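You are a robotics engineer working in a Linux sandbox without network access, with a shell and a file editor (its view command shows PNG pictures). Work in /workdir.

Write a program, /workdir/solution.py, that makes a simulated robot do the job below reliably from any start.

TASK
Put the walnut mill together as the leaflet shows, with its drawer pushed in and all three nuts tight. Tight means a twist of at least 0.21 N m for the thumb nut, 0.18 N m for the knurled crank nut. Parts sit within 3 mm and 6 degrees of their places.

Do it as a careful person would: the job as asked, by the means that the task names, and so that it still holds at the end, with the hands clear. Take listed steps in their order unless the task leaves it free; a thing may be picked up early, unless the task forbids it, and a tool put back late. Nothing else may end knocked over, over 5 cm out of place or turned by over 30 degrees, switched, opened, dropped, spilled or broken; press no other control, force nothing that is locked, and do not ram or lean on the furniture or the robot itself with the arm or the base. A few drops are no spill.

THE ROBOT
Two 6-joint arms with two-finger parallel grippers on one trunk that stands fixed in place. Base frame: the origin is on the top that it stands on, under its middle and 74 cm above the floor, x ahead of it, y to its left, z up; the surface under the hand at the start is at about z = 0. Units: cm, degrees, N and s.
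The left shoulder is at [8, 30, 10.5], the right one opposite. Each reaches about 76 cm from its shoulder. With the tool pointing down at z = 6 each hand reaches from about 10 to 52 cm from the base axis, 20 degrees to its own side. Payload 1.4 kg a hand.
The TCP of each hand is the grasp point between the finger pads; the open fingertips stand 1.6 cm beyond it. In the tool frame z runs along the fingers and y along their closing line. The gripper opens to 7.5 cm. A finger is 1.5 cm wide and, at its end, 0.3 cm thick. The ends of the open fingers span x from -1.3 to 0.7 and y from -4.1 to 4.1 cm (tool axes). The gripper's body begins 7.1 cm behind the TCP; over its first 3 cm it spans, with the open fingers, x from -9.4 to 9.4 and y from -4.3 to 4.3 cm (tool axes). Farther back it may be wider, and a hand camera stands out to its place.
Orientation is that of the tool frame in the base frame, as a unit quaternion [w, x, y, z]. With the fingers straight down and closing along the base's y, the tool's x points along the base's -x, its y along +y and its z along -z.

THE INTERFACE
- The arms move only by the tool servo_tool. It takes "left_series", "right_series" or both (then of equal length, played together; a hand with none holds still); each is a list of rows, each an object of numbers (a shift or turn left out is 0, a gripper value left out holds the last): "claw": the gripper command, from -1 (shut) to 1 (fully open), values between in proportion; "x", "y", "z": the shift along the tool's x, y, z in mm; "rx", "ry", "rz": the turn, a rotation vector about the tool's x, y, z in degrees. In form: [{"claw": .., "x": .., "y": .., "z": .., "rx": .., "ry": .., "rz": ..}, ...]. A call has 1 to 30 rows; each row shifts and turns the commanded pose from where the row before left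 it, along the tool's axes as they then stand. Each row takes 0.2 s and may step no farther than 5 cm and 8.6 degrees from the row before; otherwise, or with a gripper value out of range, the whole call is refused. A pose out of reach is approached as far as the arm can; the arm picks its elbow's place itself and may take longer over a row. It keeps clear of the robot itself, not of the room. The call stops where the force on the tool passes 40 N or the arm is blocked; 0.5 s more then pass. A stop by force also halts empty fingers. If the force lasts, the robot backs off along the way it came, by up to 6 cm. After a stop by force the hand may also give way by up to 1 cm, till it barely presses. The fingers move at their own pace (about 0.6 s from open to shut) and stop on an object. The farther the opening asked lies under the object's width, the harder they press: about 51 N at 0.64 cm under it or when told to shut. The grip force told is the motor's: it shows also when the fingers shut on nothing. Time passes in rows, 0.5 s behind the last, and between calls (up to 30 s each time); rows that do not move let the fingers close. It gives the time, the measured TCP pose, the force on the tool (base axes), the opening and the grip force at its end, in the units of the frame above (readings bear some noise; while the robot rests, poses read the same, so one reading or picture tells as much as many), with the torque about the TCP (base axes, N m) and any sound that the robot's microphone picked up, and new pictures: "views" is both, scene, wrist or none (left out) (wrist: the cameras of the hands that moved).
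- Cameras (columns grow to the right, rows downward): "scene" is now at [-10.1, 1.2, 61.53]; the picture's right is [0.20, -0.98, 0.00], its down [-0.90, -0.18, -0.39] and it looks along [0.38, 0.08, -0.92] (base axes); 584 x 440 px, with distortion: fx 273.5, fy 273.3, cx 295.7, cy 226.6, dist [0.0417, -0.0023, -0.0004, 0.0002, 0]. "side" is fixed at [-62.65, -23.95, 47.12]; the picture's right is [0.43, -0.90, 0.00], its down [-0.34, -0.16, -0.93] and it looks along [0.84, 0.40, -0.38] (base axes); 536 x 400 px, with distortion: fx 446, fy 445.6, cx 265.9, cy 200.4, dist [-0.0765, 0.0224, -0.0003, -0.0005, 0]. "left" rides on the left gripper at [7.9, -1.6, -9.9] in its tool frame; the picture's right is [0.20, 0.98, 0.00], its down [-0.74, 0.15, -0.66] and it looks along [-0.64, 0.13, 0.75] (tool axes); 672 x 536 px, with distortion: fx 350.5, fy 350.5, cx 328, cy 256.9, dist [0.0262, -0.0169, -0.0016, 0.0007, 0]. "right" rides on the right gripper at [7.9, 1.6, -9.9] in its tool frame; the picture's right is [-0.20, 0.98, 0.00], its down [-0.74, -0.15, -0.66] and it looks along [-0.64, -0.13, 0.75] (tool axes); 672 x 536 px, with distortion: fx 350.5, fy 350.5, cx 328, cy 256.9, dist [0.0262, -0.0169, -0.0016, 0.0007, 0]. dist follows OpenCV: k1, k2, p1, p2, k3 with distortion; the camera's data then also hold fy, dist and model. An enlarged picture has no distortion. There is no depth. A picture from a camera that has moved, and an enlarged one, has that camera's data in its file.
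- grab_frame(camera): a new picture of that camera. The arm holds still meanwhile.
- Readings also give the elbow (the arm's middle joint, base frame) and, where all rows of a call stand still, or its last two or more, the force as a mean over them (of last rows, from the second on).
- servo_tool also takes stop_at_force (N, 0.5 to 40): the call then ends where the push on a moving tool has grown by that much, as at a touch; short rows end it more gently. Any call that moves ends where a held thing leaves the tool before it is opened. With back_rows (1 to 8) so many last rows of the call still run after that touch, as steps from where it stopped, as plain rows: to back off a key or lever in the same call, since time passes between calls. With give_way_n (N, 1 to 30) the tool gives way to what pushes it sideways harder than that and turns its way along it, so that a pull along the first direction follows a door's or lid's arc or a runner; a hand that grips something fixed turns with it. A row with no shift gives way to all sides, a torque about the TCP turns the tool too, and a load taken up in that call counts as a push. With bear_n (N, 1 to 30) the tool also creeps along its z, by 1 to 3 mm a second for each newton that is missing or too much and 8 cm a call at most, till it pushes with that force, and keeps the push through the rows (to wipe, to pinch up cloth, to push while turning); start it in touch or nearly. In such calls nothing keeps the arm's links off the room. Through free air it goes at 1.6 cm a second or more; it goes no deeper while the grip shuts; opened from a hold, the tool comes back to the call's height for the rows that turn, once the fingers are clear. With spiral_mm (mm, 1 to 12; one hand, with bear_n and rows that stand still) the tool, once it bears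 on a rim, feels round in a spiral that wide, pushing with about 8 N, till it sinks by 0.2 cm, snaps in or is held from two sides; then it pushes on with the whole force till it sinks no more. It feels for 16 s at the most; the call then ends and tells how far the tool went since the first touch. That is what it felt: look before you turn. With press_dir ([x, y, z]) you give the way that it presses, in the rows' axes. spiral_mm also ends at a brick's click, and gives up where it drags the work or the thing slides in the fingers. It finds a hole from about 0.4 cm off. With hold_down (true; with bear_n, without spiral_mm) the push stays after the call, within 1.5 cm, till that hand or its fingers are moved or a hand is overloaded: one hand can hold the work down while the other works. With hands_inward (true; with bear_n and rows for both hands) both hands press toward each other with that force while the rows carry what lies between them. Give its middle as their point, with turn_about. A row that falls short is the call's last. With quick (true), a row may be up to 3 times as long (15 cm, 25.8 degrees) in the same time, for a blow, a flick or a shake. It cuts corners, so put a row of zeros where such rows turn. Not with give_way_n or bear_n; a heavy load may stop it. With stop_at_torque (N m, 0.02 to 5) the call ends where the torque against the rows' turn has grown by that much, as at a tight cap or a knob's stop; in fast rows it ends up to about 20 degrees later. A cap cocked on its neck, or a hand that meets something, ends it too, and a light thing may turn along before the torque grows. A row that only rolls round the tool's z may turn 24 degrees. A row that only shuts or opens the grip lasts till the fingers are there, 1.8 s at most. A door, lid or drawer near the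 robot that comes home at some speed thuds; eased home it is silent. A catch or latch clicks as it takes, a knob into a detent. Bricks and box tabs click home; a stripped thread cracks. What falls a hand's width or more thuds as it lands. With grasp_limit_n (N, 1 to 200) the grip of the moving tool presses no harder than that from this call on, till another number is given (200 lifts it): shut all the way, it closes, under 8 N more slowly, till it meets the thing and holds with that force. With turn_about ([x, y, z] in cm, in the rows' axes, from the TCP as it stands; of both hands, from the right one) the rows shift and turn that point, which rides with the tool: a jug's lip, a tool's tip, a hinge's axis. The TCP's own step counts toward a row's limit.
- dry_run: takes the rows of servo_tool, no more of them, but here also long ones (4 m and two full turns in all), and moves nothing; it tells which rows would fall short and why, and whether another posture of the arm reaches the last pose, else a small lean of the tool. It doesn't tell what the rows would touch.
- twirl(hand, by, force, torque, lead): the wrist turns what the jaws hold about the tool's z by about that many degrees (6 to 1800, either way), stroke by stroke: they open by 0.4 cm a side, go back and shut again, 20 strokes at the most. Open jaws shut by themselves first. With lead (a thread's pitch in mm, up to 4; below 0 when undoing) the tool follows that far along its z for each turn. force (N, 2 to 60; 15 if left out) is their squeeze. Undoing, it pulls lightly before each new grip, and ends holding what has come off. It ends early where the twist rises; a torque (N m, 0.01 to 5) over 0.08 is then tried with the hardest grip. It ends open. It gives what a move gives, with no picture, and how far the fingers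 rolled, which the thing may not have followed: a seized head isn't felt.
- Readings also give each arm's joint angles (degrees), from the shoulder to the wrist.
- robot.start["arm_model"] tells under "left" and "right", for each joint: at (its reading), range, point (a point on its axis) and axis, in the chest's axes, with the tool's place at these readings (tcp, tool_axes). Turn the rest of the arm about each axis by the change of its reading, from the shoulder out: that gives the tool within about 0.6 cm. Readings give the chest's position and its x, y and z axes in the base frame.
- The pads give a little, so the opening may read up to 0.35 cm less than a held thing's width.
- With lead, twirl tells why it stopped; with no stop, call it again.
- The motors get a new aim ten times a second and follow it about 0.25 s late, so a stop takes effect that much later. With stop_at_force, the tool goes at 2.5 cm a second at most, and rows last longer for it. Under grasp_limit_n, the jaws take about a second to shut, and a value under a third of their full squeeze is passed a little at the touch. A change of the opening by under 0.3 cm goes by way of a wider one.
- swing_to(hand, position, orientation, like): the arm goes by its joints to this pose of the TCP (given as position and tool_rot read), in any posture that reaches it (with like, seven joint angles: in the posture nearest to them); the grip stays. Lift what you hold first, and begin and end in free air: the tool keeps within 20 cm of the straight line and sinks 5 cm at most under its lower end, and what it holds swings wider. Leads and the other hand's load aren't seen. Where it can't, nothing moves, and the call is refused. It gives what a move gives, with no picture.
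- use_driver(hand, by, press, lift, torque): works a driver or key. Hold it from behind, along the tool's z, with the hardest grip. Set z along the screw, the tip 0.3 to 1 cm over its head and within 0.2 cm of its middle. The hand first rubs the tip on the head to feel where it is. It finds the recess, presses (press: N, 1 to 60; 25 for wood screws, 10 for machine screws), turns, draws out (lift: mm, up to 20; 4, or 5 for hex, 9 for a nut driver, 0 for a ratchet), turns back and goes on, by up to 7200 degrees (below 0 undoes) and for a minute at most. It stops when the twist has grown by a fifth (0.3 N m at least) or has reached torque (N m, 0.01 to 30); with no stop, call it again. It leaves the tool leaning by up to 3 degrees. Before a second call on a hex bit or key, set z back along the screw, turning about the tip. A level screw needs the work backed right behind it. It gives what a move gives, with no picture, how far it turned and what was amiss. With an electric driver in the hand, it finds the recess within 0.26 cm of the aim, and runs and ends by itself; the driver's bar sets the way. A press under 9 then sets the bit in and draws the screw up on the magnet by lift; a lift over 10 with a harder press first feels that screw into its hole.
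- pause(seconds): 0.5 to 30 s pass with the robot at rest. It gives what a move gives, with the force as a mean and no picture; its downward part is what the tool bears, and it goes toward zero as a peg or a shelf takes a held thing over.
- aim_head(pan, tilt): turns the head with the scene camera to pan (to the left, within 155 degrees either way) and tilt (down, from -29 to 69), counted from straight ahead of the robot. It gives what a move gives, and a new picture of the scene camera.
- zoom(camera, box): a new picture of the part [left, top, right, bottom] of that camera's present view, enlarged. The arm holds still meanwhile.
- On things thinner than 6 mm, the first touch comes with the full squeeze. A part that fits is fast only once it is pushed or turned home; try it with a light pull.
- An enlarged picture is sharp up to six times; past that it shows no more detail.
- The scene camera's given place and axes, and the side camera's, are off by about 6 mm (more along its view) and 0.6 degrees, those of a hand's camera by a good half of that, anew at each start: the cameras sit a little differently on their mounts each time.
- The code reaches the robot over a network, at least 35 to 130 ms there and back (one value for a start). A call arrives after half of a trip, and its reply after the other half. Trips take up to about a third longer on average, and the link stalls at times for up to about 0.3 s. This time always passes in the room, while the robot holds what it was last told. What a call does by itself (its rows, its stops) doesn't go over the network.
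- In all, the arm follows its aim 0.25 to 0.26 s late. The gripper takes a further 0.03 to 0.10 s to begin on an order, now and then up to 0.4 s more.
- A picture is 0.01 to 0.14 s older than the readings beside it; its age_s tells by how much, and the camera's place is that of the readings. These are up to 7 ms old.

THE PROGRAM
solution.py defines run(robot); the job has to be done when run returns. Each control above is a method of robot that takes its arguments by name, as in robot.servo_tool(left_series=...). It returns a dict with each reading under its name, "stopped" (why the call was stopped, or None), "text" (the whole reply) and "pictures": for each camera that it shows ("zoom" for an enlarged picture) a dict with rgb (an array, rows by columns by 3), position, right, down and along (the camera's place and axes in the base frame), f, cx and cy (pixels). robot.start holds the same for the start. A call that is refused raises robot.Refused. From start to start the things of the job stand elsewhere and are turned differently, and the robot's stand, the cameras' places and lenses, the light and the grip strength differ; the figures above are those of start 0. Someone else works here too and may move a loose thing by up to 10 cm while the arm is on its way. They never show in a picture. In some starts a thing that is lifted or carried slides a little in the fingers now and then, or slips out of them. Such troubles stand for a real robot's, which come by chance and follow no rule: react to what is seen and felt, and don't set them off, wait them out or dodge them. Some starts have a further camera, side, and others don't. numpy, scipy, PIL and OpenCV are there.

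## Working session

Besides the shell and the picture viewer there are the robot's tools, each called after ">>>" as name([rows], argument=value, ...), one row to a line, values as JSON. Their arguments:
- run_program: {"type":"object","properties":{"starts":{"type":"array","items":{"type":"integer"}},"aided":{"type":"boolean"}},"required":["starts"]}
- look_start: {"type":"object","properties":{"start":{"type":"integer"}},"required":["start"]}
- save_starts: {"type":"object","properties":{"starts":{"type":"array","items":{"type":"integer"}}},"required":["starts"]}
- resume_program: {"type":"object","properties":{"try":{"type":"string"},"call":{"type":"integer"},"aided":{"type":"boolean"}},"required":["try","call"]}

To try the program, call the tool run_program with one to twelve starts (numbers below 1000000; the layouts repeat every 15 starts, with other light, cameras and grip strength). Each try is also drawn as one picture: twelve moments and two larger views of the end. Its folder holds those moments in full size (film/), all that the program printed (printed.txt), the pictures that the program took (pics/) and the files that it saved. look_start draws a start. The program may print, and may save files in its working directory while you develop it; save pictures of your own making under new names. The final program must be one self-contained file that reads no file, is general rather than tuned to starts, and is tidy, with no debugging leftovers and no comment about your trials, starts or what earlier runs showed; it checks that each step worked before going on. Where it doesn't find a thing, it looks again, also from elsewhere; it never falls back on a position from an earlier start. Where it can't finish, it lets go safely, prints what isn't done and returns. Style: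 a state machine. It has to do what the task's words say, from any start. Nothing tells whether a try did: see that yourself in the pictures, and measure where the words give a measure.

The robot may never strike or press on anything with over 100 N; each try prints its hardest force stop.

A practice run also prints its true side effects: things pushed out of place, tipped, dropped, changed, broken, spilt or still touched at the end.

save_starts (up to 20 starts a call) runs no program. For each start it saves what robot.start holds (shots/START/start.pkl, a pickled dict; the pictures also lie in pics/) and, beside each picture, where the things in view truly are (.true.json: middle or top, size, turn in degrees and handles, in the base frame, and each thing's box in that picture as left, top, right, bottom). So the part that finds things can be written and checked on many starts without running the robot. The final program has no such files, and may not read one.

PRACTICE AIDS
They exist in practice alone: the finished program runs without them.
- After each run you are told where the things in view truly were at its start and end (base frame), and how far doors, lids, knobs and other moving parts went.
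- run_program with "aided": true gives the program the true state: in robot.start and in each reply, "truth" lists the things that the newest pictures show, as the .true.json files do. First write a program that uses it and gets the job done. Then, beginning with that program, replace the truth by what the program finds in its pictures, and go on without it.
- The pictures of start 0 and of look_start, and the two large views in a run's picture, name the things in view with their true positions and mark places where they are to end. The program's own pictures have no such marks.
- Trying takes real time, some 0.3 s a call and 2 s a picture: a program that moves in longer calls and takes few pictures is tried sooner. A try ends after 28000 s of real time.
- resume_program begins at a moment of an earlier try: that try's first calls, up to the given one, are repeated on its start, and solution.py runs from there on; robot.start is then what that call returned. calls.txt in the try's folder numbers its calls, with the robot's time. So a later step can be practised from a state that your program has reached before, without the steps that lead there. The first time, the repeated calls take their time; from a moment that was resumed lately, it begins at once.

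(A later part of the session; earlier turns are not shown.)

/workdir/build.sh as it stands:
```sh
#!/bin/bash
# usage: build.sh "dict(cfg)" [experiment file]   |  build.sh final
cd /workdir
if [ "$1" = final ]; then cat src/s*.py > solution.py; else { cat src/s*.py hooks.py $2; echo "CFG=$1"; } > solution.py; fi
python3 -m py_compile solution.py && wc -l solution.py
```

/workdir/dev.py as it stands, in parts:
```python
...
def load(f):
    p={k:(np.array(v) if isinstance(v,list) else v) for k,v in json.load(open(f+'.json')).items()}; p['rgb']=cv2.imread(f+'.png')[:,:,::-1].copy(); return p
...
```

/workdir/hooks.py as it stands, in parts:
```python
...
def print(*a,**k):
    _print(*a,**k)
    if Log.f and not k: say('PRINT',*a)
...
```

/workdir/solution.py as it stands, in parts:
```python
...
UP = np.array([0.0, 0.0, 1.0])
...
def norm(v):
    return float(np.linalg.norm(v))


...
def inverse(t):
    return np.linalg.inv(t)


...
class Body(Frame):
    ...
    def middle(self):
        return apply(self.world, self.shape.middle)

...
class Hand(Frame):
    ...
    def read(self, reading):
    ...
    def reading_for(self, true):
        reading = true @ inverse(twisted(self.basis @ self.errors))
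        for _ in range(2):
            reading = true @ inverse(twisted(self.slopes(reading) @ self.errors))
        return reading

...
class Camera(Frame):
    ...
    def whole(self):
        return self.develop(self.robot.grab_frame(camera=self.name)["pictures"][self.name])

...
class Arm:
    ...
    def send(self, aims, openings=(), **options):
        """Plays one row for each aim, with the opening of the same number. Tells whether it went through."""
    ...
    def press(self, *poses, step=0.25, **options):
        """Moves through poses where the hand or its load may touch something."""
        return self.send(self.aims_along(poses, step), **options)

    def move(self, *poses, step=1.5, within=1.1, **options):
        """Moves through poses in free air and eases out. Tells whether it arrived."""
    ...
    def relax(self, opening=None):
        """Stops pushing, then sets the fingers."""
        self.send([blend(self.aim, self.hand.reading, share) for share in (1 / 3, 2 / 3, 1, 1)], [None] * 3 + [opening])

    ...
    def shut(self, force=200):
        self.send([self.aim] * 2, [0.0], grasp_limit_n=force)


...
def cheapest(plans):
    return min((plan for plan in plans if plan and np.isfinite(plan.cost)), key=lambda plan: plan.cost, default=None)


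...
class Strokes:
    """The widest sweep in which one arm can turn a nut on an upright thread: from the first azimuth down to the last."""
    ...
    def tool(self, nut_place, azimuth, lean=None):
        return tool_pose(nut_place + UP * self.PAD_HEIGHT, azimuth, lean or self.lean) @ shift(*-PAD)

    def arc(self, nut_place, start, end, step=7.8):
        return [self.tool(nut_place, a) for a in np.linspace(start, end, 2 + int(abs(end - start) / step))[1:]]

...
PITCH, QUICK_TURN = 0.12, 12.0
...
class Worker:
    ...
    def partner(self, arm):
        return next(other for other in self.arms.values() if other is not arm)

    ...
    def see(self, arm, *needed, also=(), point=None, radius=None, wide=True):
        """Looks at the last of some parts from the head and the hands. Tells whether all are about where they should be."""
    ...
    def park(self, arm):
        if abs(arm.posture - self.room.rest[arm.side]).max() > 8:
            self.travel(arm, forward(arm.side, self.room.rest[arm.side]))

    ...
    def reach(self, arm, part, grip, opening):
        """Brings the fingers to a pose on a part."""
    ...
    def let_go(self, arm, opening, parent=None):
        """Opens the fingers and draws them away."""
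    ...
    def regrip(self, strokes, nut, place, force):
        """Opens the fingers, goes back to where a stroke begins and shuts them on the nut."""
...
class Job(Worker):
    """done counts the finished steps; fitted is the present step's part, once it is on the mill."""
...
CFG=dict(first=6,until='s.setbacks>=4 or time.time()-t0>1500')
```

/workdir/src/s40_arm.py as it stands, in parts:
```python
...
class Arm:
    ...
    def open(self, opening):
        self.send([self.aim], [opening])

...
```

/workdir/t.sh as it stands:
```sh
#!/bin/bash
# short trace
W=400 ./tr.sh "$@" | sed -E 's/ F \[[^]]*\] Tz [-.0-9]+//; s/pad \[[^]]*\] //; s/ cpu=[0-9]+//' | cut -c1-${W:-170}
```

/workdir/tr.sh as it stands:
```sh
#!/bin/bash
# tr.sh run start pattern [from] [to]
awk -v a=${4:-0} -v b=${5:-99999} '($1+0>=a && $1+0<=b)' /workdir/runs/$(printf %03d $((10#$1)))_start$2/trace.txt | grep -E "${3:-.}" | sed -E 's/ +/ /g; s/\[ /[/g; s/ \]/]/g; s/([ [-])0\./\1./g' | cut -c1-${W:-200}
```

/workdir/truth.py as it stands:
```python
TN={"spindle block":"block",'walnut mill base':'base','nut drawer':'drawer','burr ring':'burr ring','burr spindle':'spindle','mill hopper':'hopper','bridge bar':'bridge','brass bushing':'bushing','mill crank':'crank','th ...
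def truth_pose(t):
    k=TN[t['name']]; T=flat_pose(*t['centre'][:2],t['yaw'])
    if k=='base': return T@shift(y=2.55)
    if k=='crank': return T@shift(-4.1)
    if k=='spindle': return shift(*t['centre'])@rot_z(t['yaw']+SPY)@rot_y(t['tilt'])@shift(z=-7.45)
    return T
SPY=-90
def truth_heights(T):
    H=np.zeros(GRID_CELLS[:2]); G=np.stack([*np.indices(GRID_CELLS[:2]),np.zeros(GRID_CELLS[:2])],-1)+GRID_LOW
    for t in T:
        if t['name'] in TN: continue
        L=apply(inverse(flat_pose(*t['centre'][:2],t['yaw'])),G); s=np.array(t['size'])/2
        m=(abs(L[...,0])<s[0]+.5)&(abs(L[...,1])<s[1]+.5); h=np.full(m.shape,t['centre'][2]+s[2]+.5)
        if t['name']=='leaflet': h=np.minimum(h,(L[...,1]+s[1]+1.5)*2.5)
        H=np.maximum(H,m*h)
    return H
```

```bash
cd /workdir; cat src/s25_parts.py
```

```text
# ----------------------------------------------------------------------------
# The mill's parts. Each has its origin on its axis, at its lower end; the front is toward -y.
# ----------------------------------------------------------------------------

POSTS = (5.38, -5.38)


def rod(radius, low, high, **more):
    return Lathe((radius, low), (radius, high), **more)


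def nut_shape(radius, bore):
    collar = 0.62 * radius
    return Shape(Lathe((collar, 0), (collar, 0.5), (radius, 0.5), (radius, 1.4), cuts=[rod(bore, 0, 1.4)]))


BASE = Shape(
    box(7.47, (-11.48, 6.36), (0, 1.52)),
    box(6.21, 6.03, (1.52, 9.3), cuts=[box(4.6, (-7, 5), (1.5, 6.0)), rod(2.1, 5, 9.4)]),
    box(6.86, 6.43, (9.3, 9.8), cuts=[rod(2.0, 9.3, 9.8)]),
    rod(3.5, 9.8, 10.6, cuts=[rod(2.69, 9.8, 10.6), box(0.47, 4, (9.8, 10.601))]),
    rod(0.88, 6.2, 7.8, cuts=[rod(0.45, 6.6, 7.8)]),
    *[Lathe((0.4, 9.8), (0.4, 18.7), (0.3, 18.85), at=shift(x)) for x in POSTS])
DRAWER = Shape(
    box(4.4, (-3.8, 6.65), (0, 3.95), cuts=[box(4.05, (-3.45, 6.3), (0.3, 3.95))]),
    box(5.2, (-4.6, -3.8), (0, 4.5)),
    Lathe((0.9, -6.65), (0.9, -5.75), (0.4, -5.75), (0.4, -4.6), at=shift(z=2.4) @ rot_x(-90)))
RING = Shape(
    rod(2.6, 0, 2, cuts=[rod(1.85, 0, 2)]),
    *[box(0.39, reach, (0, 0.8)) for reach in ((2.5, 3.3), (-3.3, -2.5))])
SPINDLE = Shape(
    Lathe((0.4, 0), (0.4, 3.1), (1.65, 3.1), (0.85, 5.5), (0.6, 5.5), (0.6, 12.6)),
    box(0.4, 0.4, (12.6, 13.3)),
    rod(0.3, 13.3, 14.9))
HOPPER = Shape(Lathe((3.3, 0), (3.3, 1.2), (3.1, 1.2), (4.3, 4.2), (4.3, 5.4),
                     cuts=[Lathe((2.68, 0), (2.68, 1.2), (4.0, 4.2), (4.0, 5.4))]))
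BRIDGE = Shape(box(6.8, 1.5, (0, 1), cuts=[rod(0.96, 0, 1), *[rod(0.48, 0, 1, at=shift(x)) for x in POSTS]]))
BUSHING = Shape(Lathe((0.87, 0), (0.87, 1), (1.3, 1), (1.3, 2.1), cuts=[rod(0.65, 0, 2.1)]))
CRANK = Shape(
    rod(1.3, 0, 0.8, cuts=[box(0.48, 0.48, (0, 0.8))]),
    box((0.9, 9.3), 0.82, (0, 0.7)),
    Lathe((0.6, 0.7), (1.26, 2.15), (1.26, 3.75), (0.8, 4.4), at=shift(8.25)))
THUMB_NUT = nut_shape(1.48, 0.48)
CRANK_NUT = nut_shape(1.27, 0.385)
BLOCK = Shape(box(3.5, 3.5, (0, 3), cuts=[rod(0.48, 0, 3)]))
LEAFLET = Shape(Prism(*[[(x, 0, 0), (x, 15.1, 26.5), (x, 19, 0)] for x in (-21, 21)]), vague=[box(22, (15.3, 20), 27)])
```

```bash
cd /workdir; python3 - <<'E'
import pickle
L=pickle.load(open('runs/026_start37/log.pkl','rb'))
for n,name,k,r in L:
    if r.get('truth'):
        last=(n,name,k,r)
print(last[:3])
for t in last[3]['truth']: print(t)
print([ (n,name) for n,name,k,r in L if r.get('truth') and name=='zoom'][:5])
E
ls runs/026_start37; cat exp/x4.py | head -40
```

```text
(1026, 'servo_tool', {'left_series': [{'x': -2.93111259127393, 'y': 0.1730341594721807, 'z': -9.451887217179191, 'rx': -0.0060656627235674224, 'ry': 0.015673638447388723, 'rz': 0.002587940082838091}, {'x': -3.6625417058821697, 'y': 0.21719120109374046, 'z': -11.809767215398885, 'rx': -0.0069246672675204205, 'ry': 0.02131007358021048, 'rz': 0.002323381791613249}, {'x': -3.6581402004413377, 'y': 0.21876701875982008, 'z': -11.81110226492395, 'rx': -0.0069246672675163335, 'ry': 0.021310073580209057, 'rz': 0.002323381791620892}, {'x': -3.6537381348939135, 'y': 0.22034281917179044, 'z': -11.812435486839039, 'rx': -0.006924667267520028, 'ry': 0.021310073580213112, 'rz': 0.0023233817916189347}, {'x': -2.1896013059523156, 'y': 0.13315116125170334, 'z': -7.08826012856294, 'rx': -0.004154800360506261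, 'ry': 0.01278604414811724, 'rz': 0.0013940290749741907}, {'x': -1.0940081000085655, 'y': 0.06685921900050573, 'z': -3.544369451988185, 'rx': -0.0020774001802587897, 'ry': 0.00639302207406586, 'rz': 0.0006970145374813464}, {'x': -0.3645372669697622, 'y': 0.022333679154726838, 'z': -1.1814963572674664, 'rx': -0.0006924667267476186, 'ry': 0.002131007358013838, 'rz': 0.0002323381791636487}]})
{'name': 'walnut mill base', 'centre': [41.8, 8.1, 9.4], 'size': [15.0, 18.0, 18.8], 'yaw': 148.0, 'tilt': 0, 'foot_top_z': [0.0, 18.8]}
{'name': 'burr ring', 'centre': [40.5, 6.0, 10.8], 'size': [5.2, 6.6, 2.0], 'yaw': -32.0, 'tilt': 0, 'foot_top_z': [9.8, 11.8]}
{'name': 'burr spindle', 'centre': [40.5, 6.1, 14.1], 'size': [3.3, 3.3, 14.9], 'yaw': 2.0, 'tilt': 1, 'foot_top_z': [6.6, 21.5]}
{'name': 'mill hopper', 'centre': [40.4, 6.0, 13.4], 'size': [8.6, 8.6, 5.4], 'yaw': 47.0, 'tilt': 2, 'foot_top_z': [10.5, 16.2]}
{'name': 'bridge bar', 'centre': [40.4, 6.1, 16.6], 'size': [13.6, 3.0, 1.0], 'yaw': 149.0, 'tilt': 2, 'foot_top_z': [15.9, 17.3]}
{'name': 'brass bushing', 'centre': [40.4, 6.1, 17.2], 'size': [2.6, 2.6, 2.1], 'yaw': -106.0, 'tilt': 2, 'foot_top_z': [16.1, 18.3]}
{'name': 'mill crank', 'centre': [16.0, -9.6, 2.2], 'size': [10.8, 2.6, 4.4], 'yaw': 19.0, 'tilt': 0, 'foot_top_z': [0.0, 4.4]}
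{'name': 'thumb nut', 'centre': [36.0, 8.9, 17.6], 'size': [3.0, 3.0, 1.4], 'yaw': -63.0, 'tilt': 1, 'foot_top_z': [16.9, 18.4]}
{'name': 'thumb nut', 'centre': [45.0, 3.2, 18.0], 'size': [3.0, 3.0, 1.4], 'yaw': -151.0, 'tilt': 0, 'foot_top_z': [17.3, 18.7]}
{'name': 'knurled crank nut', 'centre': [17.2, 22.9, 0.7], 'size': [2.6, 2.6, 1.4], 'yaw': -54.0, 'tilt': 0, 'foot_top_z': [0.0, 1.4]}
{'name': 'bag of walnuts', 'centre': [20.5, -38.9, 9.5], 'size': [13.5, 5.2, 19.0], 'yaw': -147.0, 'tilt': 0, 'foot_top_z': [0.0, 19.0]}
{'name': 'spindle block', 'centre': [30.1, -6.0, 1.5], 'size': [7.0, 7.0, 3.0], 'yaw': -135.0, 'tilt': 0, 'foot_top_z': [0.0, 3.0]}
{'name': 'leaflet', 'centre': [60.4, -5.5, 13.3], 'size': [42.0, 19.3, 26.5], 'yaw': -138.0, 'tilt': 0, 'foot_top_z': [0.0, 26.5]}
[(785, 'zoom'), (786, 'zoom'), (789, 'zoom'), (790, 'zoom'), (795, 'zoom')]
calls.txt
ck
film
film.png
log.pkl
look
pics
printed.txt
solution.py
trace.txt
def curve(s,R):
    A,B=[p for p in s.parts if p.kind.name=='thumb nut']
    def work(nut,undo,do):
        st=cheapest(Strokes(s.room,a,nut,nut.place) for a in s.arms.values()); arm=st.arm
        s.park(s.partner(arm)); s.reach(arm,nut,inverse(nut.world)@st.tool(nut.place,st.entry),st.opening)
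        arm.move(*st.arc(nut.place,st.entry,st.first)); s.see(arm,s.mill,nut,radius=4,wide=False); place=nut.place
        def yaw():
            arm.camera.whole(); T=[t for t in R.truth if t['name']=='thumb nut']; M=[t['yaw'] for t in R.truth if 'base' in t['name']]
            return round(min(T,key=lambda t:norm(t['centre']-nut.middle))['yaw']-(M[0]-150 if M else 0)) if T else None
        o=f'nut {place} yaw {yaw()} undo:'
        for k in range(math.ceil(undo/(st.first-st.last))):
            arm.relax(st.opening); arm.move(*st.arc(place,st.azimuth,st.last)); arm.shut(200)
            if k==0:
                for az in st.last+4*np.arange(1,11): arm.press(st.tool(place,az)); o+=f' {yaw()}:{100*arm.twist:.0f}'
            arm.press(*st.arc(place,st.azimuth,st.first),step=2); o+=f' |{yaw()}:{100*arm.twist:.0f}'
        print(o); o='do:'
        while do>0:
            s.regrip(st,nut,place,200); o+=' |'
            for az in np.arange(st.first-6,st.last-1,-6):
                arm.press(st.tool(place,az+3),st.tool(place,az)); txt=arm.reply['text']; o+=f' {yaw()}:{100*arm.twist:.0f}'+'CRACK'*('crack' in txt); do-=6
                if do<=0: break
        print(o)
        arm.relax(st.opening); arm.move(*st.arc(place+.3*UP,st.azimuth,st.entry)); s.let_go(arm,st.opening)
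    work(A,700,0); work(B,100,300)
```

```bash
cd /workdir; cat > exp/x6.py <<'E'
def _state(s,arm,nut):
    R=s.robot; arm.camera.whole(); T=[t for t in R.truth if t['name']=='thumb nut']; M=[t for t in R.truth if 'base' in t['name']]; B=[t for t in R.truth if 'bridge' in t['name'] and t['centre'][2]>10]
    if not T or not M: return 0,0,0,''
    t=min(T,key=lambda t:norm(t['centre']-nut.middle))
    return round((t['yaw']-M[0]['yaw'])%360),t['centre'][2],M[0]['yaw'],(f"b{B[0]['tilt']}/{B[0]['foot_top_z'][1]}" if B else '')
def _fine(s,st,nut,place,n,top=.85):
    arm=st.arm; o='do:'; y,z,m0,b0=_state(s,arm,nut); high=0; z0=z; ml=m0
    while n>0:
        s.regrip(st,nut,place,200); o+=' |'
        for az in np.arange(st.first-6,st.last-1,-6):
            arm.press(st.tool(place,az+3),st.tool(place,az)); y,z,m,b=_state(s,arm,nut); n-=6
            o+=f' {y}:{100*arm.twist:.0f}'+f'(m{(m-m0+180)%360-180:.0f})'*(m!=ml)+f'({b})'*(b!=b0)+f'({z})'*(z!=z0); b0,z0,ml=b,z,m
            high+=arm.twist>top
            if high>=4 or abs((m-m0+180)%360-180)>6: n=0
            if n<=0: break
    arm.relax(st.opening); print(o,'after',_state(s,arm,nut))
def _turn_nut(s,st,nut,seat,twist):
    arm=st.arm; o='run:'; z=nut.middle[2]; b0=''; force=30
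    for k in range(60):
        place=seat+UP*(z-17.7); s.regrip(st,nut,place,force)
        ok=arm.send([arm.hand.reading_for(t) for t in st.arc(place-.2*UP,st.first,st.last,QUICK_TURN)],quick=True,stop_at_torque=.5)
        y,zz,m,b=_state(s,arm,nut); z=zz or z
        if z<18.15: o+=f' {y}/{z}:{100*arm.twist:.0f}'+'!'*(not ok)+f'({b})'*(b!=b0); b0=b
        if z<17.75: break
    print(o)
    if CFG.get('seq'): _fine(s,st,nut,seat,420,CFG['seq'])
    return True
Worker.turn_nut=_turn_nut
def curve(s):
    def work(nut,undo,do):
        st=cheapest(Strokes(s.room,a,nut,nut.place) for a in s.arms.values()); arm=st.arm
        s.park(s.partner(arm)); s.reach(arm,nut,inverse(nut.world)@st.tool(nut.place,st.entry),st.opening)
        arm.move(*st.arc(nut.place,st.entry,st.first)); s.see(arm,s.mill,nut,radius=4,wide=False); place=nut.place
        print('nut',nut.local[0,3].round(),_state(s,arm,nut)); _fine(s,st,nut,place,do)
        if undo:
            arm.move(*st.arc(place,st.azimuth,st.last)); arm.shut(200); o='undo:'
            for az in np.arange(st.last+6,st.first,6)[:12]: arm.press(st.tool(place,az)); o+=f' {_state(s,arm,nut)[0]}:{100*arm.twist:.0f}'
            print(o); _fine(s,st,nut,place,do)
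        arm.move(*st.arc(place+.3*UP,st.azimuth,st.entry)); s.let_go(arm,st.opening)
    A,B=sorted([p for p in s.parts if p.kind.name=='thumb nut'],key=lambda p:-p.local[0,3])
    if CFG.get('seq'): work(A,0,200); work(B,1,200)
    else: work(B,0,420); work(A,1,420); work(B,0,200)
_adv=Job.advance
def advance(s):
    r=_adv(s)
    if s.done==8:
        try: curve(s)
        except Setback as e: print('curve',e); raise KeyboardInterrupt
        raise KeyboardInterrupt
    return r
Job.advance=advance
E
./build.sh "dict(until='s.setbacks>=5 or time.time()-t0>3600',by={32:dict(skip=(4,5)),36:dict(seq=.5)})" exp/x6.py; python3 -c "import ast;ast.parse(open('solution.py').read())"
```

```text
2865 solution.py
```

>>> run_program(starts=[32,34,35,36], aided=true)

```text
start 32: the program ran to its end; ended at 1047 s after 827 calls; force stops 0; side effects: none; picture: runs/028_start32/film.png
truly, at the start (base frame, cm): walnut mill base middle [17.1, -5.4, 9.4], turned -67.0 degrees; nut drawer middle [28.5, 16.9, 2.3], turned -94.0 degrees; burr ring middle [35.1, 37.9, 1.0], turned 146.0 degrees; burr spindle middle [46.2, -25.3, 1.2], turned 160.0 degrees; mill hopper middle [43.3, 4.5, 2.7], turned -32.0 degrees; bridge bar middle [19.7, -37.8, 0.5], turned -90.0 degrees; brass bushing middle [13.8, 13.6, 1.1], turned -138.0 degrees; mill crank middle [47.4, -42.1, 2.2], turned -117.0 degrees; thumb nut middle [32.6, -20.8, 0.7], turned 65.0 degrees; thumb nut middle [20.8, -49.0, 0.7], turned -134.0 degrees; knurled crank nut middle [17.3, 8.2, 0.7], turned 73.0 degrees; spindle block middle [41.1, -22.2, 1.5], turned -92.0 degrees; cinnamon tin middle [57.0, 40.0, 6.4], turned -79.0 degrees; bag of walnuts middle [57.0, -53.0, 9.5], turned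 -102.0 degrees; leaflet middle [61.7, -5.3, 13.3], turned -90.0 degrees
truly, at the end (base frame, cm): walnut mill base middle [16.8, -5.5, 9.4], turned -70.0 degrees; nut drawer middle [17.1, -5.3, 3.9], turned -70.0 degrees; burr ring middle [19.2, -4.7, 10.8], turned 110.0 degrees; burr spindle middle [19.1, -5.2, 14.0], turned 139.0 degrees; mill hopper middle [19.3, -4.7, 13.3], turned -128.0 degrees; bridge bar middle [19.7, -37.8, 0.5], turned -90.0 degrees; brass bushing middle [13.8, 13.6, 1.1], turned -138.0 degrees; mill crank middle [47.4, -42.1, 2.2], turned -117.0 degrees; thumb nut middle [21.0, -9.6, 17.7], turned 110.0 degrees; thumb nut middle [17.4, 0.4, 17.7], turned -44.0 degrees; knurled crank nut middle [17.3, 8.2, 0.7], turned 73.0 degrees; spindle block middle [41.1, -22.2, 1.5], turned -92.0 degrees; bag of walnuts middle [57.0, -53.0, 9.5], turned -102.0 degrees
fetch: the drawer is not where it was
run: 27/18.1:17 290/18.1:10 192/18.1:14 94/18.0:14 357/18.0:15 260/18.0:9 162/17.9:13 64/17.9:15 328/17.9:13 230/17.8:12 133/17.8:17 36/17.8:15 299/17.7:13
run: 147/18.1:12 27/18.1:14 268/18.0:12 148/18.0:11 28/17.9:10 268/17.9:12 148/17.9:16 29/17.8:14 269/17.8:12 150/17.7:16
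nut -5.0 (148, 17.7, -67.0, '')
do: | 144:-1 137:8 132:12 126:10 120:13 114:14 107:-5 101:13 95:9 89:6 83:9 78:6 71:10 66:3 59:7 54:9 47:26 42:19 36:20 30:45 | 26:36 26:64 26:53 26:95 26:113 26:89 26:74 26:53 26:109 after (26, 17.7, -67.0, '')
nut 5.0 (299, 17.7, -67.0, '')
do: | 294:-5 287:6 281:8 275:8 269:13 263:4 257:7 251:5 245:8 239:8 234:5 227:5 221:13 215:10 209:16 203:27 197:26 | 192:26 187:29 181:32 180:102 180:121 180:85 180:50 180:67 180:107(m-1) 180:118(m-2) after (180, 17.7, -69.0, '')
undo: 185:-37 190:-30 196:-13 203:-22 209:-14 216:-8 222:-16 228:-21 234:-14 240:-9 246:-18 252:-16
do: | 246:11 240:10 235:10 228:18 223:6 217:1 211:3 205:6 200:15 194:15 188:29 183:32 180:61 180:125(m-1) 180:111 180:121 180:77 | 180:68 180:66 180:61 180:95 after (181, 17.7, -70.0, '')
nut -5.0 (26, 17.7, -70.0, '')
do: | 26:83 26:87 26:63 26:77 26:108 26:105 26:79 26:61 26:80 26:115 after (26, 17.7, -70.0, '')
until 8 1486

start 34: the program ran to its end; ended at 403 s after 329 calls; force stops 0; side effects: mill drawer is still touched; picture: runs/028_start34/film.png
truly, at the start (base frame, cm): walnut mill base middle [19.3, 18.8, 9.4], turned -87.0 degrees; nut drawer middle [42.3, 37.9, 2.3], turned 162.0 degrees; burr ring middle [44.7, 7.1, 1.0], turned 77.0 degrees; burr spindle middle [9.9, -13.2, 1.8], turned 126.0 degrees; mill hopper middle [66.1, 33.0, 2.7], turned -13.0 degrees; bridge bar middle [20.0, -25.0, 0.5], turned 63.0 degrees; brass bushing middle [26.8, 2.6, 1.1], turned -60.0 degrees; mill crank middle [32.2, -4.9, 2.2], turned 132.0 degrees; thumb nut middle [33.3, 8.7, 0.7], turned -168.0 degrees; thumb nut middle [37.2, -1.1, 0.7], turned 65.0 degrees; knurled crank nut middle [14.1, -10.7, 0.7], turned -116.0 degrees; bag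 of walnuts middle [17.0, -42.4, 9.5], turned -147.0 degrees; spindle block middle [26.5, -9.5, 1.5], turned -135.0 degrees; leaflet middle [55.8, -9.2, 13.3], turned -132.0 degrees; cinnamon tin middle [82.7, 23.3, 6.4], turned -124.0 degrees
truly, at the end (base frame, cm): walnut mill base middle [19.3, 18.8, 9.4], turned -87.0 degrees; nut drawer middle [41.8, 28.8, 5.4], turned -151.0 degrees; burr ring middle [44.7, 7.1, 1.0], turned 77.0 degrees; burr spindle middle [9.9, -13.2, 1.8], turned 126.0 degrees; mill hopper middle [66.1, 33.0, 2.7], turned -13.0 degrees; bridge bar middle [20.0, -25.0, 0.5], turned 63.0 degrees; brass bushing middle [26.8, 2.6, 1.1], turned -60.0 degrees; mill crank middle [32.2, -4.9, 2.2], turned 132.0 degrees; thumb nut middle [33.3, 8.7, 0.7], turned -168.0 degrees; thumb nut middle [37.2, -1.1, 0.7], turned 65.0 degrees; knurled crank nut middle [14.1, -10.7, 0.7], turned -116.0 degrees; bag of walnuts middle [17.0, -42.4, 9.5], turned -147.0 degrees; spindle block middle [26.5, -9.5, 1.5], turned -135.0 degrees; leaflet middle [55.8, -9.2, 13.3], turned -132.0 degrees
insert: the left arm was stopped on its way
insert: the left arm was stopped on its way
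insert: the left arm was stopped on its way
insert: the drawer or the mill is not where it was
set_down: the left arm was stopped on its way
until 0 524

start 35: the program ran to its end; ended at 322 s after 271 calls; force stops 0; side effects: none; picture: runs/028_start35/film.png
truly, at the start (base frame, cm): walnut mill base middle [28.8, 19.3, 9.4], turned 171.0 degrees; nut drawer middle [52.6, 27.6, 2.3], turned -141.0 degrees; burr ring middle [64.4, 22.4, 1.0], turned -54.0 degrees; burr spindle middle [15.7, -4.9, 1.2], turned -156.0 degrees; mill hopper middle [61.3, 40.6, 2.7], turned 67.0 degrees; bridge bar middle [9.1, -18.1, 0.5], turned -71.0 degrees; brass bushing middle [30.1, 41.4, 1.1], turned -103.0 degrees; mill crank middle [44.6, 2.7, 2.2], turned 13.0 degrees; thumb nut middle [25.5, -16.9, 0.7], turned -95.0 degrees; thumb nut middle [34.2, 0.0, 0.7], turned -52.0 degrees; knurled crank nut middle [49.9, 17.5, 0.7], turned 127.0 degrees; bag of walnuts middle [20.5, -38.9, 9.5], turned -147.0 degrees; spindle block middle [30.1, -6.0, 1.5], turned -135.0 degrees; leaflet middle [56.8, -9.3, 13.3], turned -132.0 degrees
truly, at the end (base frame, cm): walnut mill base middle [28.8, 19.3, 9.4], turned 171.0 degrees; nut drawer middle [28.8, 19.0, 3.9], turned 171.0 degrees; burr ring middle [28.4, 16.8, 10.8], turned -8.0 degrees; burr spindle middle [28.4, 16.8, 14.1], turned 165.0 degrees; mill hopper middle [71.6, 44.0, 3.8], turned -119.0 degrees; bridge bar middle [9.1, -18.1, 0.5], turned -71.0 degrees; brass bushing middle [30.1, 41.4, 1.1], turned -103.0 degrees; mill crank middle [44.6, 2.7, 2.2], turned 13.0 degrees; thumb nut middle [25.5, -16.9, 0.7], turned -95.0 degrees; thumb nut middle [34.2, 0.0, 0.7], turned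 -52.0 degrees; knurled crank nut middle [49.9, 17.5, 0.7], turned 127.0 degrees; bag of walnuts middle [20.5, -38.9, 9.5], turned -147.0 degrees; leaflet middle [56.8, -9.3, 13.3], turned -132.0 degrees; spindle block middle [30.1, -6.0, 1.5], turned -135.0 degrees
insert: the left arm was stopped on its way

  File "solution.py", line 2052, in recognise
    self.face(middle, radius)
    ~~~~~~~~~^^^^^^^^^^^^^^^^
  File "solution.py", line 1964, in face
    for pan in range(0, 160, HEAD_SWEEP) if point[1] > 0 else range(0, -160, -HEAD_SWEEP):
                                            ^^^^^^^^^^^^
ValueError: The truth value of an array with more than one element is ambiguous. Use a.any() or a.all()

start 36: the program ran to its end; ended at 1734 s after 1239 calls; force stops 0; side effects: none; picture: runs/028_start36/film.png
truly, at the start (base frame, cm): walnut mill base middle [31.3, 20.0, 9.4], turned -98.0 degrees; nut drawer middle [41.4, 41.1, 2.3], turned -65.0 degrees; burr ring middle [67.6, 32.4, 1.0], turned 18.0 degrees; burr spindle middle [30.0, -12.0, 1.2], turned 74.0 degrees; mill hopper middle [72.9, 18.8, 2.7], turned -107.0 degrees; bridge bar middle [22.3, -11.8, 0.5], turned 124.0 degrees; brass bushing middle [49.8, 52.5, 1.1], turned 42.0 degrees; mill crank middle [32.0, -28.8, 2.2], turned 46.0 degrees; thumb nut middle [45.8, 9.4, 0.7], turned 124.0 degrees; thumb nut middle [15.9, 8.6, 0.7], turned 63.0 degrees; knurled crank nut middle [34.3, -0.4, 0.7], turned 93.0 degrees; bag of walnuts middle [20.5, -38.9, 9.5], turned -147.0 degrees; spindle block middle [30.1, -6.0, 1.5], turned -135.0 degrees; leaflet middle [57.4, -9.5, 13.3], turned -135.0 degrees; tea tin middle [2.5, -59.8, 5.8], turned -124.0 degrees
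truly, at the end (base frame, cm): walnut mill base middle [31.2, 20.6, 9.4], turned -101.0 degrees; nut drawer middle [31.4, 20.5, 3.9], turned -101.0 degrees; burr ring middle [33.7, 20.2, 10.8], turned -102.0 degrees; burr spindle middle [33.6, 20.2, 14.1], turned 113.0 degrees; mill hopper middle [33.7, 20.2, 13.3], turned -109.0 degrees; bridge bar middle [33.7, 20.2, 16.5], turned 78.0 degrees; brass bushing middle [33.7, 20.2, 17.2], turned -29.0 degrees; mill crank middle [32.0, -28.8, 2.2], turned 46.0 degrees; thumb nut middle [34.7, 25.3, 17.7], turned 92.0 degrees; thumb nut middle [32.6, 14.9, 17.7], turned -102.0 degrees; knurled crank nut middle [34.3, -0.4, 0.7], turned 93.0 degrees; bag of walnuts middle [20.5, -38.9, 9.5], turned -147.0 degrees; spindle block middle [30.1, -6.0, 1.5], turned -135.0 degrees; leaflet middle [57.4, -9.5, 13.3], turned -135.0 degrees
run: 9/18.1:7(b0/17.0) 241/18.1:5 113/18.0:10 347/18.0:10 219/18.0:14 91/17.9:8 323/17.9:13 196/17.8:17 70/17.8:5 302/17.7:10
do: | 297:9 291:9 284:3 279:10 273:7 267:15 260:6 254:4 248:5 242:8 236:8 230:5 224:3 218:1 212:-5 207:6 201:5 194:7 188:8 182:7 176:16 | 170:10 164:15 158:16(b0/17.1) 152:9 146:11(b1/17.1) 140:16 133:14 128:-4 122:13 115:9(b1/17.2) 109:2 104:13 97:10 92:9 86:14(b1/17.3) 79:5(b2/17.3) 73:18 67:14 62:18 56:11 50:9 | 46:15 40:21 34:21(17.6) 29:25(b2/17.4) 23:36 18:43 13:66 8:62 3:65 358:69 after (358, 17.6, -97.0, 'b2/17.4')
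run: 253/18.1:12(b2/17.4) 133/18.1:10 15/18.0:27 260/18.0:29(b2/17.3) 172/18.0:56 81/17.9:37 29/17.9:-8!(b1/17.3) 355/17.9:-14!(b1/17.2) 310/17.9:-12! 294/17.9:-6! 280/17.9:-1! 198/17.8:31 83/17.8:54(b1/17.1) 22/17.8:-31! 347/17.8:-6! 343/17.8:-3! 340/17.8:-8! 337/17.8:6! 336/17.8:-5! 332/17.8:0! 325/17.8:-8! 323/17.8:3! 316/17.8:-6! 315/17.8:-9! 314/17.8:6! 313/17.8:-5!(b0/17.1) 312/17.8:-4! 311/17.8:-4! 309/17.8:-10! 308/17.8:3! 307/17.8:17 307/17.8:-6! 305/17.8:0! 304/17.8:-11! 303/17.8:-3! 302/17.8:-1! 301/17.8:-4! 299/17.8:-6! 299/17.8:-9! 298/17.8:-2! 297/17.8:-5! 294/17.8:61 293/17.8:13! 292/17.8:1! 290/17.8:35 287/17.8:48 286/17.8:-14! 285/17.8:-4! 285/17.8:-9! 284/17.8:11! 283/17.8:-1! 283/17.8:-5! 282/17.8:-8!
do: | 281:63 276:76 271:62 266:61 after (265, 17.8, -98.0, 'b0/17.1')
nut 5.0 (0, 17.7, -98.0, 'b0/17.1')
do: | 0:77 0:93 0:54 0:51 0:84 0:90 0:106 0:67 0:65 0:19 0:23 0:-24 0:-3 0:11 0:5 0:5 0:9 0:5 0:7 0:3 0:11 | 0:88 after (0, 17.7, -98.0, 'b0/17.1')
nut -5.0 (265, 17.8, -98.0, 'b0/17.1')
do: | 264:58 258:63(17.7) 253:61 248:66 247:84 247:43 246:60 241:76 236:73 230:78 224:84 218:66(b0/17.0) 213:81 207:82 201:79 195:86 191:96(m-1) 186:85(m-2) 182:104(m-3) 176:87 after (176, 17.7, -101.0, 'b0/17.0')
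undo: 176:-60 178:-62 180:-44 180:-69 184:-68 190:-73 196:-58 202:-59 208:-75 214:-46 220:-81 227:-77
do: | 225:59 220:69(b0/17.0) 215:92 209:96 204:78 198:90 193:91 after (193, 17.7, -101.0, 'b0/17.0')
until 8 2912
```

```bash
cd /workdir; cat > /tmp/n.py <<'E'
import pickle,sys,numpy as np
for d in sys.argv[1:]:
    L=pickle.load(open(f'runs/{d}/log.pkl','rb'))
    for side in (1,-1):
        seq=[]
        for n,name,k,r in L:
            if name not in('zoom','grab_frame') or not r.get('truth'): continue
            M=[t for t in r['truth'] if 'base' in t['name']]
            if M: m=M[0]
            try: a=np.radians(m['yaw'])
            except NameError: continue
            for t in r['truth']:
                if t['name']=='thumb nut' and 17<t['centre'][2]<18.7:
                    x=(np.array(t['centre'])-m['centre'])[:2]@[np.cos(a),np.sin(a)]
                    if x*side>4:
                        e=(t['centre'][2],round((t['yaw']-m['yaw'])%360),t['tilt'])
                        if not seq or seq[-1][1:]!=e: seq.append((n,)+e)
        u=0;o=''
        for p,q in zip(seq,seq[1:]):
            u+=(p[2]-q[2]+60)%360-60
            if u<900 : o+=f' {q[0]}:{u}/{q[1]}/t{q[3]}'
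            elif q[1]!=p[1]: o+=f' [{u}/{q[1]} y{q[2]}]'
        print(d,side,seq[:1],o)
E
python3 /tmp/n.py 028_start36 028_start32 027_start3
```

```text
028_start36 1 [(518, 18.4, 176, 0)]  537:128/18.4/t0 541:253/18.4/t0 545:380/18.3/t0 549:508/18.3/t0 553:637/18.2/t0 557:761/18.2/t0 561:887/18.1/t0 [1143/18.0 y113] [1525/17.9 y91] [1780/17.8 y196] [2034/17.7 y302] [2302/17.6 y34] [2336/17.7 y0]
028_start36 -1 [(754, 18.4, 130, 0)]  773:119/18.4/t0 777:240/18.4/t0 781:359/18.3/t0 785:477/18.3/t0 789:597/18.2/t0 793:717/18.2/t0 797:837/18.2/t0 [957/18.1 y253] [1195/18.0 y15] [1489/17.9 y81] [1732/17.8 y198] [2032/17.7 y258]
028_start32 1 [(322, 18.4, 180, 0)]  341:97/18.4/t0 345:195/18.4/t0 349:291/18.3/t0 353:388/18.3/t0 357:485/18.3/t0 361:583/18.2/t0 365:679/18.2/t0 369:776/18.2/t0 373:873/18.1/t0 [1166/18.0 y94] [1458/17.9 y162] [1750/17.8 y230] [2041/17.7 y299]
028_start32 -1 [(459, 18.4, 27, 0)]  478:120/18.4/t0 482:240/18.4/t0 486:360/18.3/t0 490:480/18.3/t0 494:600/18.2/t0 498:720/18.2/t0 502:840/18.2/t0 [960/18.1 y147] [1199/18.0 y268] [1439/17.9 y28] [1798/17.8 y29] [2037/17.7 y150]
027_start3 1 [(121, 18.4, 240, 0)]  141:121/18.4/t0 145:241/18.4/t0 149:361/18.3/t0 153:482/18.3/t0 157:602/18.2/t0 161:723/18.2/t0 165:843/18.2/t0 [964/18.1 y356] [1205/18.0 y115] [1445/17.9 y235] [1805/17.8 y235] [2045/17.7 y355]
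027_start3 -1 [] 
```

```bash
cd /workdir; ls runs/028_start36/ck | sed -n '14,40p' | tr '\n' ' '; cat > exp/x7.py <<'E'
U={}
def _state(s,arm,nut):
    R=s.robot; arm.camera.whole(); T=[t for t in R.truth if t['name']=='thumb nut']; M=[t for t in R.truth if 'base' in t['name']]; B=[t for t in R.truth if 'bridge' in t['name'] and t['centre'][2]>10]
    t=min(T,key=lambda t:norm(t['centre']-nut.middle)); y=round(t['yaw']-M[0]['yaw']); y0,u=U.get(id(nut),(y,-2160)); u+=(y0-y+150)%360-150; U[id(nut)]=y,u
    return u,t['centre'][2],M[0]['yaw'],(f"b{B[0]['tilt']}/{B[0]['foot_top_z'][1]}" if B else '')
def _fine(s,st,nut,place,n,top=.85,count=3):
    arm=st.arm; o='do:'; y,z,m0,b0=_state(s,arm,nut); high=0; z0=z; ml=m0
    while n>0:
        s.regrip(st,nut,place,200); o+=' |'
        for az in np.arange(st.first-6,st.last-1,-6):
            arm.press(st.tool(place,az+3),st.tool(place,az)); y,z,m,b=_state(s,arm,nut); n-=6
            o+=f' {y}:{100*arm.twist:.0f}'+f'(m{(m-m0+180)%360-180:.0f})'*(m!=ml)+f'({b})'*(b!=b0)+f'({z})'*(z!=z0); b0,z0,ml=b,z,m
            high+=arm.twist>top
            if high>=count or abs((m-m0+180)%360-180)>6: n=0
            if n<=0: break
    arm.relax(st.opening); print(o,'after',_state(s,arm,nut))
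def _turn_nut(s,st,nut,seat,twist):
    arm=st.arm; o='run:'; u=_state(s,arm,nut)[0]; dr=-2160
    while u<-75:
        place=seat+UP*(-u/2880); s.regrip(st,nut,place,30); a0=st.azimuth
        ok=arm.send([arm.hand.reading_for(t) for t in st.arc(place-.2*UP,st.first,max(st.last,st.first+u+55),QUICK_TURN)],quick=True,stop_at_torque=.5)
        dr+=a0-st.azimuth; u=_state(s,arm,nut)[0]; o+=f' {u}/{dr-u:.0f}'
    print(o)
    return True
Worker.turn_nut=_turn_nut
def curve(s):
    def work(nut,undo,do,*a):
        st=cheapest(Strokes(s.room,a,nut,nut.place) for a in s.arms.values()); arm=st.arm
        s.park(s.partner(arm)); s.reach(arm,nut,inverse(nut.world)@st.tool(nut.place,st.entry),st.opening)
        arm.move(*st.arc(nut.place,st.entry,st.first)); s.see(arm,s.mill,nut,radius=4,wide=False); place=nut.place
        print('nut',nut.local[0,3].round(),nut.local[2,3].round(2),_state(s,arm,nut)); _fine(s,st,nut,place,do,*a)
        if undo:
            arm.move(*st.arc(place,st.azimuth,st.last)); arm.shut(200); o='undo:'
            for az in np.arange(st.last+6,st.first,6)[:14]: arm.press(st.tool(place,az)); o+=f' {_state(s,arm,nut)[0]}:{100*arm.twist:.0f}'
            print(o); _fine(s,st,nut,place,do)
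        arm.move(*st.arc(place+.3*UP,st.azimuth,st.entry)); s.let_go(arm,st.opening)
    A,B=sorted([p for p in s.parts if p.kind.name=='thumb nut'],key=lambda p:-p.local[0,3])
    work(B,0,200,.4,2); work(A,1,300); work(B,1,200); work(A,0,100)
_adv=Job.advance
def advance(s):
    r=_adv(s)
    if s.done==8:
        try: curve(s)
        except Setback as e: print('curve',e); raise KeyboardInterrupt
        raise KeyboardInterrupt
    return r
Job.advance=advance
E
f=$(ls runs/028_start36/ck/*screw.pkl | head -1); echo $f; ./build.sh "dict(until='s.setbacks>=5 or time.time()-t0>3600',resume='/workdir/$f')" exp/x7.py
```

```text
0152_fetch.pkl 0164_insert.pkl 0190_advance.pkl 0190_choose.pkl 0190_fetch.pkl 0205_insert.pkl 0249_advance.pkl 0249_choose.pkl 0249_fetch.pkl 0267_insert.pkl 0295_advance.pkl 0295_choose.pkl 0295_fetch.pkl 0314_insert.pkl 0355_advance.pkl 0355_choose.pkl 0355_fetch.pkl 0372_insert.pkl 0484_advance.pkl 0484_choose.pkl 0484_fetch.pkl 0497_insert.pkl 0521_choose.pkl 0521_screw.pkl 0718_advance.pkl 0718_choose.pkl 0718_fetch.pkl runs/028_start36/ck/0521_screw.pkl
2861 solution.py
```

>>> resume_program(try="028_start36", call=521, aided=true)

```text
start 36: the program ran to its end; ended at 1368 s after 555 calls; force stops 0; side effects: none; picture: runs/029_start36/film.png
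truly, at the start (base frame, cm): walnut mill base middle [31.3, 20.0, 9.4], turned -98.0 degrees; nut drawer middle [41.4, 41.1, 2.3], turned -65.0 degrees; burr ring middle [67.6, 32.4, 1.0], turned 18.0 degrees; burr spindle middle [30.0, -12.0, 1.2], turned 74.0 degrees; mill hopper middle [72.9, 18.8, 2.7], turned -107.0 degrees; bridge bar middle [22.3, -11.8, 0.5], turned 124.0 degrees; brass bushing middle [49.8, 52.5, 1.1], turned 42.0 degrees; mill crank middle [32.0, -28.8, 2.2], turned 46.0 degrees; thumb nut middle [45.8, 9.4, 0.7], turned 124.0 degrees; thumb nut middle [15.9, 8.6, 0.7], turned 63.0 degrees; knurled crank nut middle [34.3, -0.4, 0.7], turned 93.0 degrees; bag of walnuts middle [20.5, -38.9, 9.5], turned -147.0 degrees; spindle block middle [30.1, -6.0, 1.5], turned -135.0 degrees; leaflet middle [57.4, -9.5, 13.3], turned -135.0 degrees; tea tin middle [2.5, -59.8, 5.8], turned -124.0 degrees
truly, at the end (base frame, cm): walnut mill base middle [31.3, 20.0, 9.4], turned -97.0 degrees; nut drawer middle [31.5, 19.9, 3.9], turned -97.0 degrees; burr ring middle [33.8, 19.7, 10.8], turned -98.0 degrees; burr spindle middle [33.7, 19.7, 14.1], turned 117.0 degrees; mill hopper middle [33.9, 19.7, 13.3], turned -105.0 degrees; bridge bar middle [33.8, 19.7, 16.5], turned 82.0 degrees; brass bushing middle [33.8, 19.8, 17.1], turned -24.0 degrees; mill crank middle [32.0, -28.8, 2.2], turned 46.0 degrees; thumb nut middle [34.5, 25.0, 17.7], turned -3.0 degrees; thumb nut middle [33.1, 14.5, 17.7], turned 20.0 degrees; knurled crank nut middle [34.3, -0.4, 0.7], turned 93.0 degrees; bag of walnuts middle [20.5, -38.9, 9.5], turned -147.0 degrees; spindle block middle [30.1, -6.0, 1.5], turned -135.0 degrees; leaflet middle [57.4, -9.5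, 13.3], turned -135.0 degrees
run: -2032/-1 -1907/1 -1780/1 -1653/2 -1525/1 -1399/3 -1273/4 -1145/3 -1018/3 -890/3 -763/3 -637/4 -509/3 -381/2 -256/4 -130/5 -55/4
run: -2033/0 -1906/0 -1779/1 -1654/3 -1528/4 -1401/4 -1273/3 -1146/3 -1020/4 -893/5 -766/4 -638/4 -513/6 -387/7 -260/8 -131/6 -56/6
nut -5.0 17.07 (-56, 17.7, -97.0, 'b0/17.0')
do: | -52:6 -46:4 -39:11 -33:9 -27:10 -21:14 -16:13 -9:13 -3:12 3:6 9:15 15:11 20:14 27:20 32:21 38:29 44:36 48:44 54:56 after (54, 17.7, -97.0, 'b0/17.0')
nut 5.0 17.07 (-55, 17.7, -97.0, 'b0/17.0')
do: | -50:14 -45:14 -38:18 -33:24 -27:11 -21:34 -15:21 -9:22 -3:25 2:30 8:37 14:39 19:26 25:66 29:54 35:49 40:91 45:59 50:91 54:96 after (54, 17.7, -97.0, 'b0/17.0')
undo: 53:-64 52:-67 52:-41 52:-52 47:-65 41:-64 35:-50 29:-47 22:-38 16:-36 10:-27 3:-17 -3:-20 -9:-17
do: | -6:34 1:26 6:39 12:29 18:62 23:46 28:52 33:57 39:90 43:83 43:59 43:53 45:100 50:86 after (50, 17.7, -97.0, 'b0/17.0')
nut -5.0 17.03 (54, 17.7, -97.0, 'b0/17.0')
do: | 54:22 54:66 54:96 57:103 57:95 after (57, 17.7, -97.0, 'b0/17.0')
undo: 57:-64 52:-86 46:-79 40:-75 34:-51 27:-55 21:-40 14:-40 8:-41 2:-24 -5:-23 -11:-20 -17:-15 -23:-12
do: | -19:19 -13:21 -7:31 -1:22 5:28 10:51 16:52 22:42 27:52 32:55 38:81 43:76 47:85 47:64 47:49 47:69 50:86 53:103 53:76 54:69 54:60 | 54:36 54:62 54:100 after (55, 17.7, -97.0, 'b0/17.0')
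nut 5.0 17.04 (50, 17.7, -97.0, 'b0/17.0')
do: | 50:59 50:75 50:51 50:79 54:96 58:111 59:79 59:90 after (59, 17.7, -97.0, 'b0/17.0')
until 8 1087
```

```bash
cd /workdir; W=190 ./t.sh 28 34 . 40 330 | grep -v FIND | head -48
```

```text
51 CHART [25. 45.] [-15. 45.]
51 STATE survey drawer t=92 
52 move<travel l 9 lag [-. -.07 .14] w 4.0 
53 move<travel r 9 lag [.01 .02 .07] w 4.0 
63 STATE search drawer t=109 
69 CHART [25. 45.] [-15. 45.]
69 STATE choose drawer t=119 
69 STATE fetch drawer t=119 drawer left cost 9.9 final True w .35 q [24. 27. 92. 64. 4. -47.] -> [-65. -21. 139. 60. -5. 113.]
70 move<travel l 20 lag [.07 .12 .22] w 2.91 
72 LOOK True 1 drawer=0.82 base=0.94 .9/0.8 dhand [.32 .39 .19] dlocal [-.04 -.02 -.01 -.01 .03 -.05] true-est [-.37 -.45 .16] tilt 0/0.2
73 move<reach l 6 lag [-.1 .04 .11] w 2.91 
75 LOOK True 1 drawer=0.83 base=0.95 .9/0.8 dhand [-.02 -.09 -.01] dlocal [. -.01 -. -.02 .04 .02] true-est [-.37 -.46 .16] tilt 0/0.2
76 move<reach l 3 lag [.02 -.01 .14] w 2.88 
77 shut<grasp l 2 lag [.03 -.02 -.08] w .35 
78 move<fetch l 6 lag [-.08 -.03 -.88] w .35 off [22.92 19.25 2.44] rot [-.9 .48 -110.7]
80 LOOK True 1 drawer=0.82 base=0.94 .9/0.8 dhand [.08 -. .01] dlocal [-.05 -.1 .02 -.07 .01 -.04] true-est [-.35 -.39 .04] tilt 1/0.3
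80 STATE insert drawer t=136 
82 move<travel l 57 lag [-.9 -4.4 1.53] w .35 off [-13.85 -5.53 3.75] rot [-10.13 2.21 -.51]
83 move<travel l 3 lag [-.95 -4.37 1.5] w .35 off [-13.9 -5.49 3.72] rot [-10.01 2.22 -.51]
83 PRINT insert: the left arm was stopped on its way
83 STATE recover drawer t=155 
83 STATE unload drawer t=155 
84 relax<unload l 4 lag [.01 -.56 .33] w .35 off [-13.9 -6.09 4.02] rot [-10.71 2.53 -.43]
86 LOOK True 1 drawer=0.73 base=0.67 .8/0.7 dhand [.26 1.3 -1.22] dlocal [-.01 -.02 -. -.09 .1 .06] true-est [-.13 -.24 .39] tilt 8/8.2
86 STATE set_down drawer t=160 
88 move<travel l 55 lag [.1 .41 .21] w .35 off [.11 .38 5.27] rot [-.08 -1.06 -.42]
90 LOOK True 1 drawer=0.81 base=0.81 .9/0.8 dhand [-.16 -.16 .13] dlocal [-. .01 -.01 -.25 .12 -.08] true-est [-.2 -.21 .] tilt 1/0.6
91 move<set_down l 5 lag [-.06 .27 .15] w .35 off [-.04 .29 1.64] rot [.16 -.04 .11]
93 LOOK True 1 drawer=0.80 base=0.81 .9/0.8 dhand [-.02 .05 -.02] dlocal [. . -. .05 -. .07] true-est [-.24 -.23 .14] tilt 0/0.2
94 move<set_down l 3 lag [.02 .14 -.02] w .35 off [.03 .16 .16] rot [.12 .1 .23]
95 press<set_down l 2 lag [.06 -.04 .19] w .35 off [.08 -.03 -.09] rot [-.07 -.27 .24]
96 relax<let_go l 4 lag [-.03 -.07 -.01] w 2.94 
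97 move<let_go l 7 lag [.05 -.13 -.4] w 2.94 
99 LOOK True 1 drawer=0.79 base=0.86 .8/0.8 dhand [-.06 -.05 .06] dlocal [.02 . . . . .3] true-est [-.08 -.21 .05] tilt 0/0.0
99 STATE recover drawer t=189 
99 STATE survey drawer t=189 
100 move<travel l 20 lag [-.1 -.19 .18] w 2.94 
110 STATE search drawer t=202 
116 CHART [25. 45.] [-15. 45.]
116 STATE choose drawer t=209 
116 STATE fetch drawer t=209 drawer left cost 14.1 final True w .35 q [3. 22. 99. 62. 4. -57.] -> [-64. -21. 139. 61. -4. 113.]
117 move<travel l 20 lag [.21 .28 .21] w 2.94 
119 LOOK True 1 drawer=0.80 base=0.91 .8/0.8 dhand [-.1 .05 .07] dlocal [.01 . . . . .12] true-est [-.06 -.28 .05] tilt 0/0.0
120 move<reach l 6 lag [.03 -.06 .2] w 2.94 
122 LOOK True 1 drawer=0.81 base=0.84 .8/0.8 dhand [.01 .09 .03] dlocal [.01 -.01 . . . -.06] true-est [-.06 -.29 .05] tilt 0/0.0
123 move<reach l 3 lag [-.17 .02 .01] w 2.94 
124 move<settle l 1 lag [-.12 -.05 -.04] w 2.94 
125 move<settle l 1 lag [.09 -.02 -.03] w 2.94 
```

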